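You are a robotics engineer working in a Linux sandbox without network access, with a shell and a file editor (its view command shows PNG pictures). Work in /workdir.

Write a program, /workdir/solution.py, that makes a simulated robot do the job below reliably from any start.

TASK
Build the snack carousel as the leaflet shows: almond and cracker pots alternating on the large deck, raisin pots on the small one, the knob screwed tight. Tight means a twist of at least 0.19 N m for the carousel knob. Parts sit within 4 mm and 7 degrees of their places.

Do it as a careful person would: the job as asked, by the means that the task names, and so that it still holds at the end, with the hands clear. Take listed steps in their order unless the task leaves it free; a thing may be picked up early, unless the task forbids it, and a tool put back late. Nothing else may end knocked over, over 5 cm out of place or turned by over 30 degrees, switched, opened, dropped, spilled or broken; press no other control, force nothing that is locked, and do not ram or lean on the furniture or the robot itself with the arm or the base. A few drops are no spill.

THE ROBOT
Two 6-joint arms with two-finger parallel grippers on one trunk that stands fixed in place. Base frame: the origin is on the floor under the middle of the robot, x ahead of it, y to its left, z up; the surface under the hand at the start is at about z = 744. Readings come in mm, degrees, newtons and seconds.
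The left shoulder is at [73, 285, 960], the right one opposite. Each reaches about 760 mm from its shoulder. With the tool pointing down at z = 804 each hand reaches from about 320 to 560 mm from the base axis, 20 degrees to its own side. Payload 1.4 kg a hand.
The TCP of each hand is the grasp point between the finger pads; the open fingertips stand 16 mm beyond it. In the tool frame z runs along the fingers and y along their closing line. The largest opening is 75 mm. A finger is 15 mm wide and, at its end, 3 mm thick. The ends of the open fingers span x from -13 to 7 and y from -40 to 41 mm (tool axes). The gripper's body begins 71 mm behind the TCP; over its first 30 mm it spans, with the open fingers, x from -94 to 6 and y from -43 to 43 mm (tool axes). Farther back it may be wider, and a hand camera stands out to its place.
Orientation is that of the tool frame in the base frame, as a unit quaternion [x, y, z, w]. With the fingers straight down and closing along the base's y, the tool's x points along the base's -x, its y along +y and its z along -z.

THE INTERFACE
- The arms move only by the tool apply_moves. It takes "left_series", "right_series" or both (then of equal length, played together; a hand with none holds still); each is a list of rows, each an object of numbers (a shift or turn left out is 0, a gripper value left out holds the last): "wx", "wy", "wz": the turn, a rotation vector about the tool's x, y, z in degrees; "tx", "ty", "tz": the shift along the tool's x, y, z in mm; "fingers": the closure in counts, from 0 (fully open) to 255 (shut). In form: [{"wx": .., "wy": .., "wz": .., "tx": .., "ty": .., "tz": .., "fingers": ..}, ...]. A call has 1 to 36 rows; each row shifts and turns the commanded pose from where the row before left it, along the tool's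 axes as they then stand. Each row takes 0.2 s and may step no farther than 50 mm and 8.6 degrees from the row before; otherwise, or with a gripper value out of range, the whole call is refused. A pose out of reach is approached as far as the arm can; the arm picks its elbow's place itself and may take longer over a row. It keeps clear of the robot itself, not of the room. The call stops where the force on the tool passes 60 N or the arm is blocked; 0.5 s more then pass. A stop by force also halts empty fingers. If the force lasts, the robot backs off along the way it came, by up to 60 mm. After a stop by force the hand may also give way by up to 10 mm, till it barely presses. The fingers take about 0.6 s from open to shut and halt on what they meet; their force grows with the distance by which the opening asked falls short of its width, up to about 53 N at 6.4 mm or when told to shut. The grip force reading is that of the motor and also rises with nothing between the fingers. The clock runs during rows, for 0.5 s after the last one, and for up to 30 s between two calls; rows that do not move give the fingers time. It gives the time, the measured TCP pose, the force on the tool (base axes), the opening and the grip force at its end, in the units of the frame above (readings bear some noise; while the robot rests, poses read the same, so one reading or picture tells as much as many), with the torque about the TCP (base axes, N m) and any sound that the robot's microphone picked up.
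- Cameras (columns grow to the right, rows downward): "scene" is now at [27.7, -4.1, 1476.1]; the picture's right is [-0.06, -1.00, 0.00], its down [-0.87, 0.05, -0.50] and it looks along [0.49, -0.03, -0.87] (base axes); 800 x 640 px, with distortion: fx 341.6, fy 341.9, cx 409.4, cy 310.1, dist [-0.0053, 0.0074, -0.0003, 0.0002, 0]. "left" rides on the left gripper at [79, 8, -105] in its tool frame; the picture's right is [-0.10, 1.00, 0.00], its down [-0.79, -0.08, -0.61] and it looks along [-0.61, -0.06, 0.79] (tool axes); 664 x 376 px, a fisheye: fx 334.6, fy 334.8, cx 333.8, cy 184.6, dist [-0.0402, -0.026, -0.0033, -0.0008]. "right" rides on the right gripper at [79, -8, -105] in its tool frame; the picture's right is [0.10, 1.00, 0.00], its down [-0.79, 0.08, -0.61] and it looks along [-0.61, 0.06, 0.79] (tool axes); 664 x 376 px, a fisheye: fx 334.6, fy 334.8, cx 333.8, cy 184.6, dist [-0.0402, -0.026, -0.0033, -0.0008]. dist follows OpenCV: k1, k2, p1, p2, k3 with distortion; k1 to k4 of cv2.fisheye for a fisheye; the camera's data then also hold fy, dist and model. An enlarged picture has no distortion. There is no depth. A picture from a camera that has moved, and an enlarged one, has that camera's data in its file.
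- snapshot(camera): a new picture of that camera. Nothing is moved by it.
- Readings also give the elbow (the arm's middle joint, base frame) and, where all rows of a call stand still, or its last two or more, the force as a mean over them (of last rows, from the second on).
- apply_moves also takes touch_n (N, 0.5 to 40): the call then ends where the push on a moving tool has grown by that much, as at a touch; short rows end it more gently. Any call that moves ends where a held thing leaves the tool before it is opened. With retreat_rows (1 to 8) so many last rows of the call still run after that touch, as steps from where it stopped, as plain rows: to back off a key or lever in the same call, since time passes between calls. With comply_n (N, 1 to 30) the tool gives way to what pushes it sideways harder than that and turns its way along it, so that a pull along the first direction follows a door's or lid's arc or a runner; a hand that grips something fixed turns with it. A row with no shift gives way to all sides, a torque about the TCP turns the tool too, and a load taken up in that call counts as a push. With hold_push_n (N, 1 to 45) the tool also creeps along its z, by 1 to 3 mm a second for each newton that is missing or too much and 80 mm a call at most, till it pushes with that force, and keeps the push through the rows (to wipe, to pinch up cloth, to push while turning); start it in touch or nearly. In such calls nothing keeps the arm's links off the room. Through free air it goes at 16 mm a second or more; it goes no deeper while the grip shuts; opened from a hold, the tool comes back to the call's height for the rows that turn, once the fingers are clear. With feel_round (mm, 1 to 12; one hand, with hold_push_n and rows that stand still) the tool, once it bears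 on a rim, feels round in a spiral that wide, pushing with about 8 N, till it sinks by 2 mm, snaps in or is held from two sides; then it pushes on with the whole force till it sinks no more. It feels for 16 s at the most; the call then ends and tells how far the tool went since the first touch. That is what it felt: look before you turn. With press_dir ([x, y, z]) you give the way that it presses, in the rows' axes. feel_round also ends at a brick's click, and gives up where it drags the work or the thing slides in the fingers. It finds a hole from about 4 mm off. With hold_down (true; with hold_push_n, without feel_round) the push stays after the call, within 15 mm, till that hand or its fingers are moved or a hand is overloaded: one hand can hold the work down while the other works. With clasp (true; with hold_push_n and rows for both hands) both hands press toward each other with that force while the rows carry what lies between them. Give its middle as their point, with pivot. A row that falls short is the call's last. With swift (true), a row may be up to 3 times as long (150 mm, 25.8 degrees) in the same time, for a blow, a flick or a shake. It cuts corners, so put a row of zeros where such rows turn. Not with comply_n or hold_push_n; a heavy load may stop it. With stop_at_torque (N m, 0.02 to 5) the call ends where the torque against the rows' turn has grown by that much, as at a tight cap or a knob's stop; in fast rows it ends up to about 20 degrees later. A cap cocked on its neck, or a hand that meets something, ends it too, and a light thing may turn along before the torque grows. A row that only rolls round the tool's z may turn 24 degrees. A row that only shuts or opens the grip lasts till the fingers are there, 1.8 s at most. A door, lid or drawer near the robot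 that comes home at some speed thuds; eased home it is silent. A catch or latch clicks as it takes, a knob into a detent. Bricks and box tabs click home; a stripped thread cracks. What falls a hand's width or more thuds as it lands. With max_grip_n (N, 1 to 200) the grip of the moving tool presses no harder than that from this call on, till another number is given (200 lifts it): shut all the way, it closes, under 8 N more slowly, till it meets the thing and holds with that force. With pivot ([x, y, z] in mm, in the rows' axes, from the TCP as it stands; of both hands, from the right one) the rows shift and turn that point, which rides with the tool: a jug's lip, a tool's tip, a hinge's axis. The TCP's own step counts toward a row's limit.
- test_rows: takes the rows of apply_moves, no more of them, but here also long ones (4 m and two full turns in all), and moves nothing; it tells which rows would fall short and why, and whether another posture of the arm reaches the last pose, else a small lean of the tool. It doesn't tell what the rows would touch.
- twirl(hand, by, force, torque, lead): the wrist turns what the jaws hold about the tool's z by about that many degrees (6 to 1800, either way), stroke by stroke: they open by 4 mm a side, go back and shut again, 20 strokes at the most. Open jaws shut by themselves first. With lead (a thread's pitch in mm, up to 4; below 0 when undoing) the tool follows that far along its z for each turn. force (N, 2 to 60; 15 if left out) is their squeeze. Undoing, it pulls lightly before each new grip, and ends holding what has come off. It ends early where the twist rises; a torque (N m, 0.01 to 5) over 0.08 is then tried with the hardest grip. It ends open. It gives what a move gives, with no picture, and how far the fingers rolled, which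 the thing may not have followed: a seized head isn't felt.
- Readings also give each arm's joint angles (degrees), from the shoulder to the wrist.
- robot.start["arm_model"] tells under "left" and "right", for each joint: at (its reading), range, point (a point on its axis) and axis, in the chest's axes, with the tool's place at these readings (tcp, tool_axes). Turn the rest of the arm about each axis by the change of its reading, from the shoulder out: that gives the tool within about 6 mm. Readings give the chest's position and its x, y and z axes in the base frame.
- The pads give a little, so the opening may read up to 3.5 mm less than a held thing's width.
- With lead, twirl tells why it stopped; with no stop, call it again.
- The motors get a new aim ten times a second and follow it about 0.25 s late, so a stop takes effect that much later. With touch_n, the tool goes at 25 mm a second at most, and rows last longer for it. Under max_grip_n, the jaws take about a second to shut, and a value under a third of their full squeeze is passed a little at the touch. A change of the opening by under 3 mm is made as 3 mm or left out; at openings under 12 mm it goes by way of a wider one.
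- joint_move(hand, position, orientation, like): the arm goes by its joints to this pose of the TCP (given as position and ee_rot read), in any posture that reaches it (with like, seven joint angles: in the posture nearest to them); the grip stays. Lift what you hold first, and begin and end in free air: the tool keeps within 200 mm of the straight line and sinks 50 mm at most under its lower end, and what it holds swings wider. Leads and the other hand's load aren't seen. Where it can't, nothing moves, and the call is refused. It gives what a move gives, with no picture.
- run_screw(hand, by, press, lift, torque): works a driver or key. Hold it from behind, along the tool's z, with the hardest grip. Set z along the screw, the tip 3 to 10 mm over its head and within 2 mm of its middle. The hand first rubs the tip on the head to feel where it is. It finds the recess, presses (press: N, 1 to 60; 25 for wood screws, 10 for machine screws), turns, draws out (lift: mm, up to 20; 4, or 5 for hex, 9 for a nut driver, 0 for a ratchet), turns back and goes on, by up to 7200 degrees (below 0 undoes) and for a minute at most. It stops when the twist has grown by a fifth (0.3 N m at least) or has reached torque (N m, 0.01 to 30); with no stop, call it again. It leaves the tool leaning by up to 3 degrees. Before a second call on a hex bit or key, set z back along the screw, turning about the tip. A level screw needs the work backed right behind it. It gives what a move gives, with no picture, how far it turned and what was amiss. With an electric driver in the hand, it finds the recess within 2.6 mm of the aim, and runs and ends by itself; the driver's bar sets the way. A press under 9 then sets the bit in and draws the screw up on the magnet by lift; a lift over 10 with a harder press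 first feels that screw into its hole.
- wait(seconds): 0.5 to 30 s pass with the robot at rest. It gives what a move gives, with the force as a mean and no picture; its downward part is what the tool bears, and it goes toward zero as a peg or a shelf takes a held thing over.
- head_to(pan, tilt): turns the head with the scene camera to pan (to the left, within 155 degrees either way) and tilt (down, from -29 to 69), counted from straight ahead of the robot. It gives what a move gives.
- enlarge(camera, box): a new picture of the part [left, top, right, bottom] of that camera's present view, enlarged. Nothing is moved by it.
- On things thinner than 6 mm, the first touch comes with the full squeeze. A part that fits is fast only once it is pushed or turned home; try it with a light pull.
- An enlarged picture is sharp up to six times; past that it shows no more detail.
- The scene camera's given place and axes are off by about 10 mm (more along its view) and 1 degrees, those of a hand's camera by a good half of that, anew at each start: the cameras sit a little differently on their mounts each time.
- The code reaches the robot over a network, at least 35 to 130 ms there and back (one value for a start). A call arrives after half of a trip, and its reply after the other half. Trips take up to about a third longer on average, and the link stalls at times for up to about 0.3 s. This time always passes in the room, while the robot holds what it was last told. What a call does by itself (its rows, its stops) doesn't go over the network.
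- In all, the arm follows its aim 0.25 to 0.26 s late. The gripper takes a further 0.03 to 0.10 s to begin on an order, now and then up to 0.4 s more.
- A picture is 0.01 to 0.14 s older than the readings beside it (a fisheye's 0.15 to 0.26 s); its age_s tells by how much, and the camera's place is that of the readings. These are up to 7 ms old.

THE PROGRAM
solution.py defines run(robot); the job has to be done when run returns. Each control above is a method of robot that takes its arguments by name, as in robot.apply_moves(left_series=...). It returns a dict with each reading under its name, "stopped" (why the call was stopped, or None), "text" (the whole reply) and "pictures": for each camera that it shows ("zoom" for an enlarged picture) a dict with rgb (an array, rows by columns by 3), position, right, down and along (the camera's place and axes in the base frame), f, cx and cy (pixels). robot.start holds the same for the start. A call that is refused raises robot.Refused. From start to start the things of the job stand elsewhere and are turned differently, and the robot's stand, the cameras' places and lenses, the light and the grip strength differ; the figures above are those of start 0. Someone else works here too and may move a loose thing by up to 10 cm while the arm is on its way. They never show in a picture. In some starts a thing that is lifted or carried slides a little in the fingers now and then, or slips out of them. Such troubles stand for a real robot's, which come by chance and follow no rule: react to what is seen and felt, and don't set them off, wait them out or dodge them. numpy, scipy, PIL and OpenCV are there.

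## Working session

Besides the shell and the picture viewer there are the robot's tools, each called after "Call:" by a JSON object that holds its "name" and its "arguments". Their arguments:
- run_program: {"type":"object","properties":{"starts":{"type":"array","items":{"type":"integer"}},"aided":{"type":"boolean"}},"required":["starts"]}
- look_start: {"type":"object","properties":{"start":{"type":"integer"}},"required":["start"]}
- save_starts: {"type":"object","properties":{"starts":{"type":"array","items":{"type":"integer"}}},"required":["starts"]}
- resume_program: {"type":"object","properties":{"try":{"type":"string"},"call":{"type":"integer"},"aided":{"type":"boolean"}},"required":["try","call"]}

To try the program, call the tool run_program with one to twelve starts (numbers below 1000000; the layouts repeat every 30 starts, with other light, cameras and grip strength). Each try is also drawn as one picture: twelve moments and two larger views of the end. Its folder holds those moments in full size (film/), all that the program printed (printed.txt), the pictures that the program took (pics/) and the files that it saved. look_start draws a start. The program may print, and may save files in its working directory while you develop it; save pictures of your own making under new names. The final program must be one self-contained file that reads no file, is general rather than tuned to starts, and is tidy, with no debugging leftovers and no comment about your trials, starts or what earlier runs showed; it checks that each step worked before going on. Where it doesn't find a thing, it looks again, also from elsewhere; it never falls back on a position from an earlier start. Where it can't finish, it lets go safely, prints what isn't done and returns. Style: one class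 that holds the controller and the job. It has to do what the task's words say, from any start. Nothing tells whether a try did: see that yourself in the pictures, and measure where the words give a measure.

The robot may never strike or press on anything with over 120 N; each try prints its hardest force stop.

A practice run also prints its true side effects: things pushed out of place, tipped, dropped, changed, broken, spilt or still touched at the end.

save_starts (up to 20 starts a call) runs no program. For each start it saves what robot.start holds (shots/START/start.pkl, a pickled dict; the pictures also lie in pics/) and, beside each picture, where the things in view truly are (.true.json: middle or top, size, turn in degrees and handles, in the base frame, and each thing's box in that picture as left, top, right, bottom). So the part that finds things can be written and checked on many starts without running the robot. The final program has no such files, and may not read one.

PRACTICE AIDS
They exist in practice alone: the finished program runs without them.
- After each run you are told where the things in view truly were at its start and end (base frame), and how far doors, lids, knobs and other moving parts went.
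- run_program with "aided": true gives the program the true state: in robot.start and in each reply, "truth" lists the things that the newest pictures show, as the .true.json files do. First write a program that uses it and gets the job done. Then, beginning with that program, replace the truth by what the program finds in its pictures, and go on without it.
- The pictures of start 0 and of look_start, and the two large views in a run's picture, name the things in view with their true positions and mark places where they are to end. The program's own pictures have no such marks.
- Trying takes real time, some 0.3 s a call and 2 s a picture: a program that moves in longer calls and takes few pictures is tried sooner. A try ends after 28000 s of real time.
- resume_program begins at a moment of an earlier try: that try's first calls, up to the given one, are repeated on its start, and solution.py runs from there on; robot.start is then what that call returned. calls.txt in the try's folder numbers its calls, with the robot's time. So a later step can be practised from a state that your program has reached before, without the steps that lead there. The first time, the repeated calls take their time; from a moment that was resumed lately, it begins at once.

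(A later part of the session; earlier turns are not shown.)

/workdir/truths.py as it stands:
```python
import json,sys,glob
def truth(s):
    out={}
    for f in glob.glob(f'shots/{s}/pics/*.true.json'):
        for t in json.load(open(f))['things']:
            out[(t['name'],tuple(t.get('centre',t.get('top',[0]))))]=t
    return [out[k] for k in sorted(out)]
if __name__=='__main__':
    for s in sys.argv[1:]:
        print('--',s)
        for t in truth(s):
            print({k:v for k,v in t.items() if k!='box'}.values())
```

```bash
cd /workdir && cat mock.py; cat src/d_estimate.py; cat data.py | head -60
```

```text
import pickle,numpy as np
from scipy.spatial.transform import Rotation
class Mock:
    class Refused(Exception): pass
    def __init__(s,g,start):
        s.g=g; s.start=pickle.load(open(f'shots/{start}/start.pkl','rb')); s.s={k:v for k,v in s.start.items() if k!='pictures'}; s.n=0; s.t=0
        s.K={h:g['Kinematics'](h,s.start['arm_model'][h],np.array(s.start['chest position'])) for h in('left','right')}
        s.T={h:g['frame'](Rotation.from_quat(s.start[h+'_ee_rot']).as_matrix(),s.start[h+'_position']) for h in s.K}
    def out(s,**k): s.n+=1; return {**s.s,'text':'','stopped':None,'pictures':{},'t':s.t,**k}
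    def wait(s,seconds): s.t+=seconds; return s.out()
    def head_to(s,**k): return s.out()
    def snapshot(s,camera): return s.out(pictures={camera:s.start['pictures'][camera]})
    def enlarge(s,camera,box): return s.out(pictures={'zoom':s.start['pictures'][camera]})
    def apply_moves(s,**k):
        g=s.g
        for h in s.K:
            rows=k.get(h+'_series',[]); assert len(rows)<=36
            for r in rows:
                t=np.array([r[a] for a in('tx','ty','tz')]); w=np.array([r[a] for a in('wx','wy','wz')]); assert g['norm'](t)<=50 and g['norm'](w)<=8.6,(t,w)
                s.T[h]=s.T[h]@g['frame'](g['rotation'](w),t); q,f=s.K[h].solve(s.T[h][None]); q=q[0]; s.t+=.2
                if (q<s.K[h].limits[:,0]).any() or (q>s.K[h].limits[:,1]).any() or f[0]<10: print('MOCK limit',h,q,f)
                if 'fingers' in r: assert 0<=r['fingers']<=255; s.s[h+'_width']=75*(1-r['fingers']/255)
                s.s[h+'_position']=list(s.T[h][:3,3]); s.s[h+'_ee_rot']=list(Rotation.from_matrix(s.T[h][:3,:3]).as_quat()); s.s[h+'_joint angles']=list(np.insert(q,2,0))
        s.t+=.5; return s.out()
if __name__=='__main__':
    import sys,os; g={}; exec(compile(open('solution.py').read(),'/workdir/solution.py','exec'),g); m=Mock(g,int(sys.argv[1]))
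    g['Estimate'].observe=lambda *a,**k:True; g['fit_mount']=lambda v,m:(m,1); os.chdir('/tmp'); g['run'](m); print(m.n,'calls',m.t,'s')
# ---------------------------------------------------------------- estimate


class Head:
    """The scene camera's true pose."""

    SPREAD = np.array([15, 15, 25, 1.2, 1.2, 1.2])

    def __init__(self, pose):
        self.pose = pose

    def adjust(self, change):
        self.pose = nudge(self.pose[:3, 3], change) @ self.pose

    def camera(self, view):
        return self.pose, np.eye(6)


class Estimate:
    """One Kalman filter over the parts' size (percent), the cameras, the arms' errors and the parts' poses."""

    # No picture tells a part's shift, turn and size better than this, for the shapes are not exact.
    SHAPE_NOISE = np.diag(np.array([0.12, 0.12, 0.12, 0.15, 0.15, 0.15, 0.25]) ** 2)

    def __init__(self, scale):
        self.scale = scale
        self.owners, self.covariance = [], np.zeros((0, 0))
        self.enter(self, [4])

    def slots(self, thing):
        return [i for i, owner in enumerate(self.owners) if owner is thing]

    def forget(self, thing):
        keep = [i for i, owner in enumerate(self.owners) if owner is not thing]
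        self.owners, self.covariance = [self.owners[i] for i in keep], self.covariance[np.ix_(keep, keep)]

    def enter(self, thing, spread):
        self.forget(thing)
        self.owners += [thing] * len(spread)
        self.covariance = np.pad(self.covariance, (0, len(spread)))
        self.loosen(thing, spread)

    def loosen(self, thing, spread):
        """Allows that a thing has changed by about so much."""
        self.covariance[self.slots(thing), self.slots(thing)] += np.square(spread)

    def loosen_together(self, parts, shift, turn):
        """Allows that these parts have slid as one, and turned about the first one's axis, by about so much."""
        slots = sum((self.slots(part) for part in parts), [])
        turning = np.concatenate([np.r_[np.radians(np.cross(UP, part.middle - parts[0].middle)), UP] for part in parts])
        modes = np.vstack([shift * np.tile(np.eye(2, 6), len(parts)), turn * turning])
        self.covariance[np.ix_(slots, slots)] += modes.T @ modes

    def enter_held(self, part, view, modes):
        """Takes in a part that rides with the view's camera, but for these shifts and turns."""
        self.enter(part, np.zeros(6))
        slots, spread = self.slots(part), np.eye(len(self.owners))
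        spread[slots] -= self.link(view, part)[:6]
        self.covariance = spread @ self.covariance @ spread.T
        self.covariance[np.ix_(slots, slots)] += modes.T @ modes

    def adjust(self, change):
        growth = np.exp(change[0] / 100)
        self.scale *= growth
        for part in {owner for owner in self.owners if isinstance(owner, Part)}:
            part.pose, part.scale = shifted(part.pose, (part.pose[2, 3] - TABLE) * (growth - 1) * UP), self.scale

    def apply(self, change, view):
        for thing in dict.fromkeys(self.owners):
            thing.adjust(change[self.slots(thing)])
        view.pose, view.slopes = view.carrier.camera(view)

    def link(self, view, part):
        """How the part seems to shift, turn and grow in the view as the filter's values change."""
        link = np.zeros((7, len(self.owners)))
        link[:6, self.slots(part)] = np.eye(6)
        link[[2, 6], self.slots(self)] = (part.middle[2] - TABLE) / 100, 1
        link[:6, self.slots(view.carrier)] = -view.slopes
        link[:3, self.slots(view.carrier)] -= np.radians(np.cross(view.slopes[3:].T, part.middle - view.eye)).T
        return link

    def best_guess(self, view, parts, hiding):
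        """Of many changes that the filter finds likely, the one that puts the outlines on edges best."""
        found = [(part, Edges.of(view, part, 0, hiding, 7)) for part in parts]
        flows = []
        for part, edges in found:
            link, lever = self.link(view, part), edges.points - part.middle
            moves = link[:3].T + np.radians(np.cross(link[3:6].T, lever[:, None])) + link[6:].T * lever[:, None] / 100
            flows.append(moves @ edges.flow)
        sure = np.flatnonzero(np.concatenate([edges.trust for _, edges in found]) > 0.45)
        sure = sure[::len(sure) // 300 + 1]
        if len(sure) < 20:
            return np.zeros(len(self.owners))
        pixels = np.vstack([edges.pixels for _, edges in found])[sure]
        wanted = doubled(np.vstack([edges.normals for _, edges in found])[sure])
        variances, axes = np.linalg.eigh(self.covariance)
        root = axes * np.sqrt(np.maximum(variances, 0))
        mixes, sizes, modes = np.linalg.svd(root.T @ np.hstack(np.concatenate(flows)[sure]), full_matrices=False)
        modes, swings = (sizes[:8, None] * modes[:8]).reshape(8, -1, 2), sizes[:8] / np.sqrt(len(sure)) + 1e-6
        random = np.random.default_rng(0)
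        guesses = 1.3 * random.normal(size=(int(np.clip(60 * np.prod(np.hypot(1, swings / 2.5)), 200, 30000)), 8))
        for blur in (4, 2.5, 1.5):
            grain = cv2.GaussianBlur(view.grain * (view.blocked == 0)[..., None], (0, 0), blur)
            scores = np.concatenate([np.einsum("gpk,pk->g", sample(grain, pixels + np.tensordot(some, modes, 1)), wanted)
                                     for some in np.array_split(guesses, 10)])
            best = guesses[np.argsort(0.001 * np.sum(guesses ** 2, 1) - scores / len(sure))[:40]]
            guesses = (best + np.minimum(0.5 * blur / swings, 0.6) * random.normal(size=(60, *best.shape))).reshape(-1, 8)
        return root @ mixes[:, :8] @ best[0]

    def observe(self, view, parts, hiding, reaches=(4, 2, 2), search=False, least=0.45):
        """Corrects the filter by what the view shows of these parts, unless they fit badly. Tells whether it did."""
        change = np.zeros(len(self.owners))
        self.apply(change, view)
        parts = [part for part in parts if Edges.of(view, part, 0, hiding).trust.sum() > 8]
        if not parts:
            return False
        if search:
            change = self.best_guess(view, parts, hiding)
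            self.apply(change, view)
        for reach in reaches:
            found = [Edges.of(view, part, reach, hiding) for part in parts]
            sightings = [(edges, edges.slopes(part.middle), self.link(view, part))
                         for part, edges in zip(parts, found) if support([edges]) > 0.6 * least]
            step = 0 * change
            for _ in range(3):
                information, pull = 0 * self.covariance, 0 * change
                for edges, slopes, link in sightings:
                    weight, draw = edges.equations(slopes, link @ step)
                    eased = link.T @ np.linalg.inv(np.eye(7) + weight @ self.SHAPE_NOISE)
                    information += eased @ weight @ link
                    pull += eased @ draw
                covariance = np.linalg.solve(np.eye(len(change)) + self.covariance @ information, self.covariance)
                step = covariance @ (information @ change + pull) - change
            self.apply(step, view)
            change += step
        if support(found) < least:
            self.apply(-change, view)
            return False
        self.covariance = (covariance + covariance.T) / 2
        return True


import json,glob,os,numpy as np,pickle
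from PIL import Image
from truths import truth
def pic(f):
    p=json.load(open(f[:-4]+'.json')); p['rgb']=np.array(Image.open(f).convert('RGB')); p['file']=f; return p
def pics(run): return sorted(glob.glob(run+'/pics/*.png'),key=lambda f:(int(os.path.basename(f).split('_')[0]),f))
RUNS={int(r.split('start')[1]):r for r in glob.glob('runs/00[678]_start*')}
def tile(ims,cols,name='m.png'):
    h=max(i.shape[0] for i in ims); w=max(i.shape[1] for i in ims); rows=(len(ims)+cols-1)//cols
    W=np.zeros((rows*h,cols*w,3),np.uint8)
    for k,i in enumerate(ims): W[k//cols*h:k//cols*h+i.shape[0],k%cols*w:k%cols*w+i.shape[1]]=i if i.ndim==3 else i[...,None]
    Image.fromarray(W).save(name)
import cv2
def load(*names,g=None):
    import sys
    g=g or sys._getframe(1).f_globals
    for f in sorted(glob.glob('src/[a-w]_*.py')): exec(compile(open(f).read(),f,'exec'),g)
    np.set_printoptions(precision=2,suppress=True,linewidth=190)
    globals().update({k:v for k,v in g.items() if k not in globals()})
KIND={'thrust bearing':'bearing','brass collar':'collar','carousel knob':'knob','marble foot':'foot'}
def true_scale(T):
    a=[(t['size'][0],{'large deck':202,'small deck':156}[t['name']]) for t in T if t['name'] in('large deck','small deck')]
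    return sum(x for x,_ in a)/sum(y for _,y in a)
def true_parts(T,s,upright=True):
    out=[]
    for t in T:
        k=KIND.get(t['name'],t['name'])
        if k not in DRUMS or (upright and t['tilt']>1): continue
        p=Part.around(k,np.array(t['centre']),UP,s); p.pose[:3,:3]=spin(UP,t['yaw']+90); p.t=t; out.append(p)
    return out
def draw(v,parts,k=1,im=None,col=(0,255,255)):
    if im is None: im=cv2.resize(v.rgb,None,fx=k,fy=k,interpolation=cv2.INTER_CUBIC)
    for p in parts:
        e=Edges.of(v,p,2,parts)
        for u in e.pixels: cv2.circle(im,tuple(np.round(((u+0.5)*k-0.5)*16).astype(int)),12,col,-1,cv2.LINE_AA,4)
    return im

def replay(s):
    """arms and views of a recorded survey run"""
    F=pics(RUNS[s]); L=pickle.load(open(RUNS[s]+'/log.pkl','rb')); st=dict(L[0][2]); st['pictures']={c:pic(RUNS[s]+f'/pics/000_{c}.png') for c in('left','right')}
    A={h:Arm(h,st) for h in('left','right')}; V=[]; i=3
    for n,k,r in L[1:]:
        for h in A:
            if h+'_position' in r: A[h].read(r)
        if r['pictures']:
            v=View(pic(F[i]),A.get(k['camera'])); v.name=k['camera']; V.append(v); i+=1
    return A,V
```

```bash
cd /workdir && cat truths.py; python3 -c "
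from truths import truth
T=truth(6)
print([t['name'] for t in T])
for t in T:
    if t['tilt']>50: print(t); break
"; ls runs | tr '\n' ' '; cat src/f_find.py
```

```text
import json,sys,glob
def truth(s):
    out={}
    for f in glob.glob(f'shots/{s}/pics/*.true.json'):
        for t in json.load(open(f))['things']:
            out[(t['name'],tuple(t.get('centre',t.get('top',[0]))))]=t
    return [out[k] for k in sorted(out)]
if __name__=='__main__':
    for s in sys.argv[1:]:
        print('--',s)
        for t in truth(s):
            print({k:v for k,v in t.items() if k!='box'}.values())
['almond pot', 'almond pot', 'almond pot', 'brass collar', 'carousel knob', 'cracker pot', 'cracker pot', 'cracker pot', 'large deck', 'long spacer', 'raisin pot', 'raisin pot', 'raisin pot', 'short spacer', 'small deck', 'thrust bearing']
{'name': 'cracker pot', 'centre': [499.0, -55.0, 779.0], 'size': [46.0, 46.0, 57.0], 'yaw': -9.0, 'tilt': 67, 'foot_top_z': [744.0, 814.0], 'box': [242, 208, 284, 253]}
002_start0 004_start9 005_start0 006_start0 006_start1 006_start10 006_start11 006_start2 006_start3 006_start4 006_start5 006_start6 006_start7 006_start8 006_start9 007_start12 007_start13 007_start14 007_start16 007_start18 007_start20 007_start22 007_start23 007_start24 007_start25 007_start26 007_start27 008_start15 008_start19 008_start21 008_start29 009_start19 010_start19 010_start4 010_start7 011_start19 012_start19 013_start19 014_start19 015_start19 016_start0 016_start19 017_start0 017_start10 017_start5 018_start0 018_start10 018_start19 018_start5 019_start0 # ----------------------------------------------------------------- finding

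AREA = np.array([[220, -740], [840, 700]], float)  # The part of the table that is searched.
BOARD = 9.0
# Colours against white: log brightness, and red - green and green - blue as shares of the sum; then their spreads.
WHITE = (-0.1, 0.01, 0.01), (0.35, 0.03, 0.035)
BRASS = (-0.85, 0.12, 0.33), (0.4, 0.07, 0.1)
WALNUT = (-0.8, 0.16, 0.15), (0.35, 0.08, 0.1)
COLOURS = {  # Of a part's first drum, and of its last if that differs.
    "almond pot": [((-1.0, 0.22, 0.14), (0.35, 0.09, 0.1)), ((-1.0, 0.18, 0.15), (0.4, 0.07, 0.08))],
    "cracker pot": [((-0.3, 0.04, 0.29), (0.35, 0.055, 0.09)), ((-0.8, 0.14, 0.23), (0.45, 0.07, 0.1))],
    "raisin pot": [((-0.6, 0.11, -0.18), (0.4, 0.06, 0.08)), ((-1.35, 0.11, 0.08), (0.4, 0.06, 0.08))],
    "bearing": [((-0.4, 0.01, 0.01), (0.35, 0.035, 0.04)), BRASS],
    "knob": [WALNUT, BRASS], "collar": [BRASS], "large deck": [WALNUT], "small deck": [WALNUT],
    "foot": [WHITE], "long spacer": [WHITE], "short spacer": [WHITE],
}
POT_RESTS = {0: 0, 17: 0.03, 42: 0.08, 67: 0.08, 90: 0.04, 180: 0.15}
RESTS = {**dict.fromkeys(POTS, POT_RESTS), "knob": {0: 0, 68: 0.08, 180: 0}, "bearing": {0: 0, 17: 0.04},
         "collar": {0: 0, 22: 0.04, 34: 0.04}, "long spacer": {0: 0, 28: 0.08, 90: 0.02}, "short spacer": {0: 0, 28: 0.05, 90: 0.02}}


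def overhead(pictures, detail=1.4):
    """One picture, looking straight down, from several that were taken from one place."""
    tiles = [View(picture) for picture in pictures]
    eye = tiles[0].eye
    rows, columns = ((AREA[1] - AREA[0]) * detail).astype(int)
    cy, cx = (AREA[1] - eye[:2]) * detail
    view = View(dict(rgb=np.zeros((rows, columns, 3), np.float32), position=eye, right=[0, -1, 0], down=[-1, 0, 0],
                     along=-UP, f=(eye[2] - TABLE) * detail, cx=cx, cy=cy))
    points = view.at_height(np.mgrid[:columns, :rows].T, TABLE)
    view.blocked[:] = 1
    for tile in tiles:
        shown, rgb = tile.shows(points, 0), sample(tile.rgb, tile.project(points)).astype(np.float32)
        shared = shown & (view.blocked == 0)
        gain = view.rgb[shared].mean(0) / rgb[shared].mean(0) if shared.any() else 1
        view.rgb[shown], view.blocked[shown] = gain * rgb[shown], 0
    view.blocked = cv2.dilate(view.blocked, np.ones((9, 9)))
    middle = view.rgb[np.abs(points[..., 1]) < 250]
    view.white = np.median(middle[middle[:, 2] >= np.percentile(middle[:, 2], 95)], 0)
    return view


def level_grid(height, step=4):
    """Points all over the searched area at one height."""
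    return np.mgrid[AREA[0, 0]:AREA[1, 0]:step, AREA[0, 1]:AREA[1, 1]:step, height:height + 1].T[0]


def match_white(view, other):
    """Gives a view its white from one that has it, by the points of the table that both show."""
    points = level_grid(TABLE + BOARD / 2, 10)
    points = points[view.shows(points) & other.shows(points)][None]
    own, known = (sample(v.rgb, v.project(points))[0] + 1.0 for v in (view, other))
    view.white = other.white * np.median(own / known, 0)


def likeness(view, colour):
    """For each pixel, how likely it has this colour rather than one that is common in the picture."""
    if not hasattr(view, "shades"):
        rgb = cv2.GaussianBlur((view.rgb / view.white + 0.02).astype(np.float32), (0, 0), 1.2)
        total = rgb.sum(2)
        view.shades = np.dstack([np.log(total / 3), -np.diff(rgb) / total[..., None]])
        cell = np.array([0.08, 0.015, 0.02])
        bins = tuple(np.clip((view.shades - [-3, -0.3, -0.4]) / cell, 0, 63).astype(int).transpose(2, 0, 1))
        counts = np.zeros((64, 64, 64))
        np.add.at(counts, tuple(index[view.blocked == 0][::7] for index in bins), 1)
        view.commonness = (ndimage.gaussian_filter(counts, (2.5, 1, 1)) / counts.sum() / cell.prod()).astype(np.float32)[bins]
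    middle, spread = np.array(colour, np.float32)
    density = 80 * np.exp(-0.5 * np.square(view.shades - middle) @ spread ** -2)
    return density / (density + view.commonness + 6)


def models_of(kind, scales, levels, upright=False):
    """The part in every way that it may rest at these heights, each with a handicap for how seldom it does so."""
    models = []
    for (tilt, handicap), scale in itertools.product({0: 0}.items() if upright else RESTS.get(kind, {0: 0}).items(), scales):
        flat = tilt % 180 == 0
        turns = np.arange(0, 360 / (len(DRUMS[kind]) - 2), 5) if kind in DECKS else [0] if flat else np.arange(0, 360, 30 if tilt > 60 else 45)
        for turn, level in itertools.product(turns, levels[:1] if tilt % 90 else levels):
            part = Part(kind, frame(spin(UP, turn) @ spin([0, 1, 0], tilt)), scale)
            models.append((part.at(shifted(part.pose, (level - part.lowest) * UP)), handicap))
    return models


class Finder:
    """Looks for parts in several views, the first from overhead: colours tell where to try, edges decide."""

    def __init__(self, views, known, chance, level=None):
        self.views, self.known, self.chance, self.level = views, list(known), chance, level
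        self.bases = []  # Known parts that others may lie on.
        self.grains = {view: cv2.GaussianBlur(view.grain, (0, 0), 2.2) for view in views}
        self.like = cache(likeness)

    def seeds(self, models):
        """Places at which the colour or the round top of the part's first drum stands out, the best first."""
        model, above = models[0][0], self.views[0]
        points = np.stack([level_grid(height) for height in {8 * round(part.core[2] / 8) for part, _ in models}])
        votes, voters = np.zeros((2, *points.shape[:-1]))
        for view in self.views[::-1]:
            free = np.ones(view.blocked.shape, np.float32)
            for part in set(self.known) - set(self.bases):
                for corners in part.rims():
                    cv2.fillConvexPoly(free, cv2.convexHull(view.project(corners).astype(np.int32)), 0)
            pixels = view.project(points)
            weights = view.shows(points) * sample(cv2.erode(free, np.ones((7, 7))), pixels)
            votes += weights * sample(self.like(view, COLOURS[model.kind][0]), pixels)
            voters += weights
        near, wide = (ndimage.gaussian_filter(votes / (voters + 0.5), np.array([0, k, k]) * model.radius / 4) for k in (0.45, 1.2))
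        radius = model.radius * above.focal[0] / (above.eye[2] - model.core[2])
        offsets = np.mgrid[-int(radius) - 4:radius + 4, -int(radius) - 4:radius + 4].T
        circle = np.abs(norm(offsets) - radius) < 2.5
        roundness = sum(cv2.filter2D(above.grain[..., i], -1, doubled(unit(offsets))[..., i] * circle / circle.sum()) for i in (0, 1))
        merit = near - wide + weights * np.sqrt(near) * sample(cv2.dilate(roundness, np.ones((7, 7))), pixels)
        chance = self.chance(points)
        merit = np.where(chance > 0, merit * chance, -1)
        while merit.max() > -1:
            seed = points.reshape(-1, 3)[merit.argmax()]
            yield seed
            merit[norm(np.cross(points - seed, unit(seed - above.eye))) < np.clip(1.3 * model.radius, 20, 60)] = -1

    def rate(self, part, views, shifts=np.zeros((1, 3))):
        """How well edges and colours agree with the part at each of these shifts."""
        total, weight = np.zeros(len(shifts)), 0.3
        for view in views:
            edges = Edges.of(view, part, 0, self.known, 5)
            if len(edges.points) < 6:
                continue
            moves = np.tensordot(shifts, edges.flow, (1, 1))
            grain = sample(self.grains[view] if len(shifts) > 1 else view.grain, edges.pixels + moves)
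            agreement = np.average(np.einsum("spk,pk->sp", grain, doubled(edges.normals)), 1, edges.trust)
            drums = part.drums[edges.drums]
            cores = carry(part.pose, np.column_stack([drums[:, :2], drums[:, 2:4].mean(1)]))
            inner = view.project(0.75 * edges.points + 0.25 * cores) + moves
            first, last = (sample(self.like(view, COLOURS[part.kind][i]), inner) for i in (0, -1))
            colour = np.average(np.where(edges.drums < len(part.drums) - 1, first, last), 1, np.sqrt(edges.trust))
            total += edges.share_in_view * (agreement + 0.5 * colour)
            weight += edges.share_in_view
        return total / weight

    def fits_in(self, part, shifts=0):
        """How readily the part is believed to be there, and at that height."""
        chance = np.minimum(self.chance(part.top + shifts), self.chance(part.on_axis(0) + shifts)) > 0
        return chance * (1 - 0.2 * (abs(self.level(part.middle + shifts) - part.lowest) > 5)
                         if self.level and abs((part.tilt + 45) % 90 - 45) < 5 else 1)

    def best_near(self, seed, models):
        """The rating and the best fit of any of these models whose first drum lies near the seed."""
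        above = self.views[0]
        around = seed + np.mgrid[-20:21:20, -20:21:20, -20:21:20].reshape(3, -1).T
        views = [above, *sorted(self.views[1:], key=lambda view: -view.shows(around).mean() / norm(view.eye - seed))[:4]]
        shifts = np.mgrid[-42:43:3, -42:43:3, :1].reshape(3, -1).T
        shifts = shifts[norm(shifts) < models[0][0].radius + 3]
        tried, fits = [], []
        for model, handicap in models:
            part = model.at(shifted(model.pose, above.at_height(above.project(seed), model.core[2]) - model.core))
            ratings = self.rate(part, views, shifts) * self.fits_in(part, shifts)
            tried.append((ratings.max() - handicap, part.at(shifted(part.pose, shifts[ratings.argmax()])), handicap))
        for _, part, handicap in sorted(tried, key=lambda entry: -entry[0])[:4]:
            part = fit_part(part, views, [8, 8, 3, 10, 10, 10] if handicap else [8, 8, 1, 0, 0, 10], (5, 3, 2, 2), self.known)
            whole = np.all(self.chance(0.8 * np.vstack(list(part.rims())) + 0.2 * part.middle) > 0)
            fits.append((self.rate(part, views)[0] * self.fits_in(part) * whole - handicap, part))
        return max(fits, key=lambda entry: entry[0])

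    def find(self, models, count, sure, least):
        """Up to so many parts that look like one of the models, with their ratings."""
        found, fits = {}, []

        def accept(bar):
            for rating, part in sorted(fits, key=lambda entry: -entry[0]):
                apart = all(other.distance(part.middle) > 0.3 * min(part.radius, part.height) for other in self.known)
                if rating > bar and apart and len(found) < count:
                    found[part] = rating
                    self.known.append(part)

        for seed in itertools.islice(self.seeds(models), count + 9):
            fits.append(self.best_near(seed, models))
            accept(sure)
            if len(found) == count:
                break
        accept(least)
        print('  find', models[0][0].kind, ' '.join('%.2f/%d%s' % (r, p.tilt, '*' * (p in found)) for r, p in fits if r > 0.5))  #D
        return found
```

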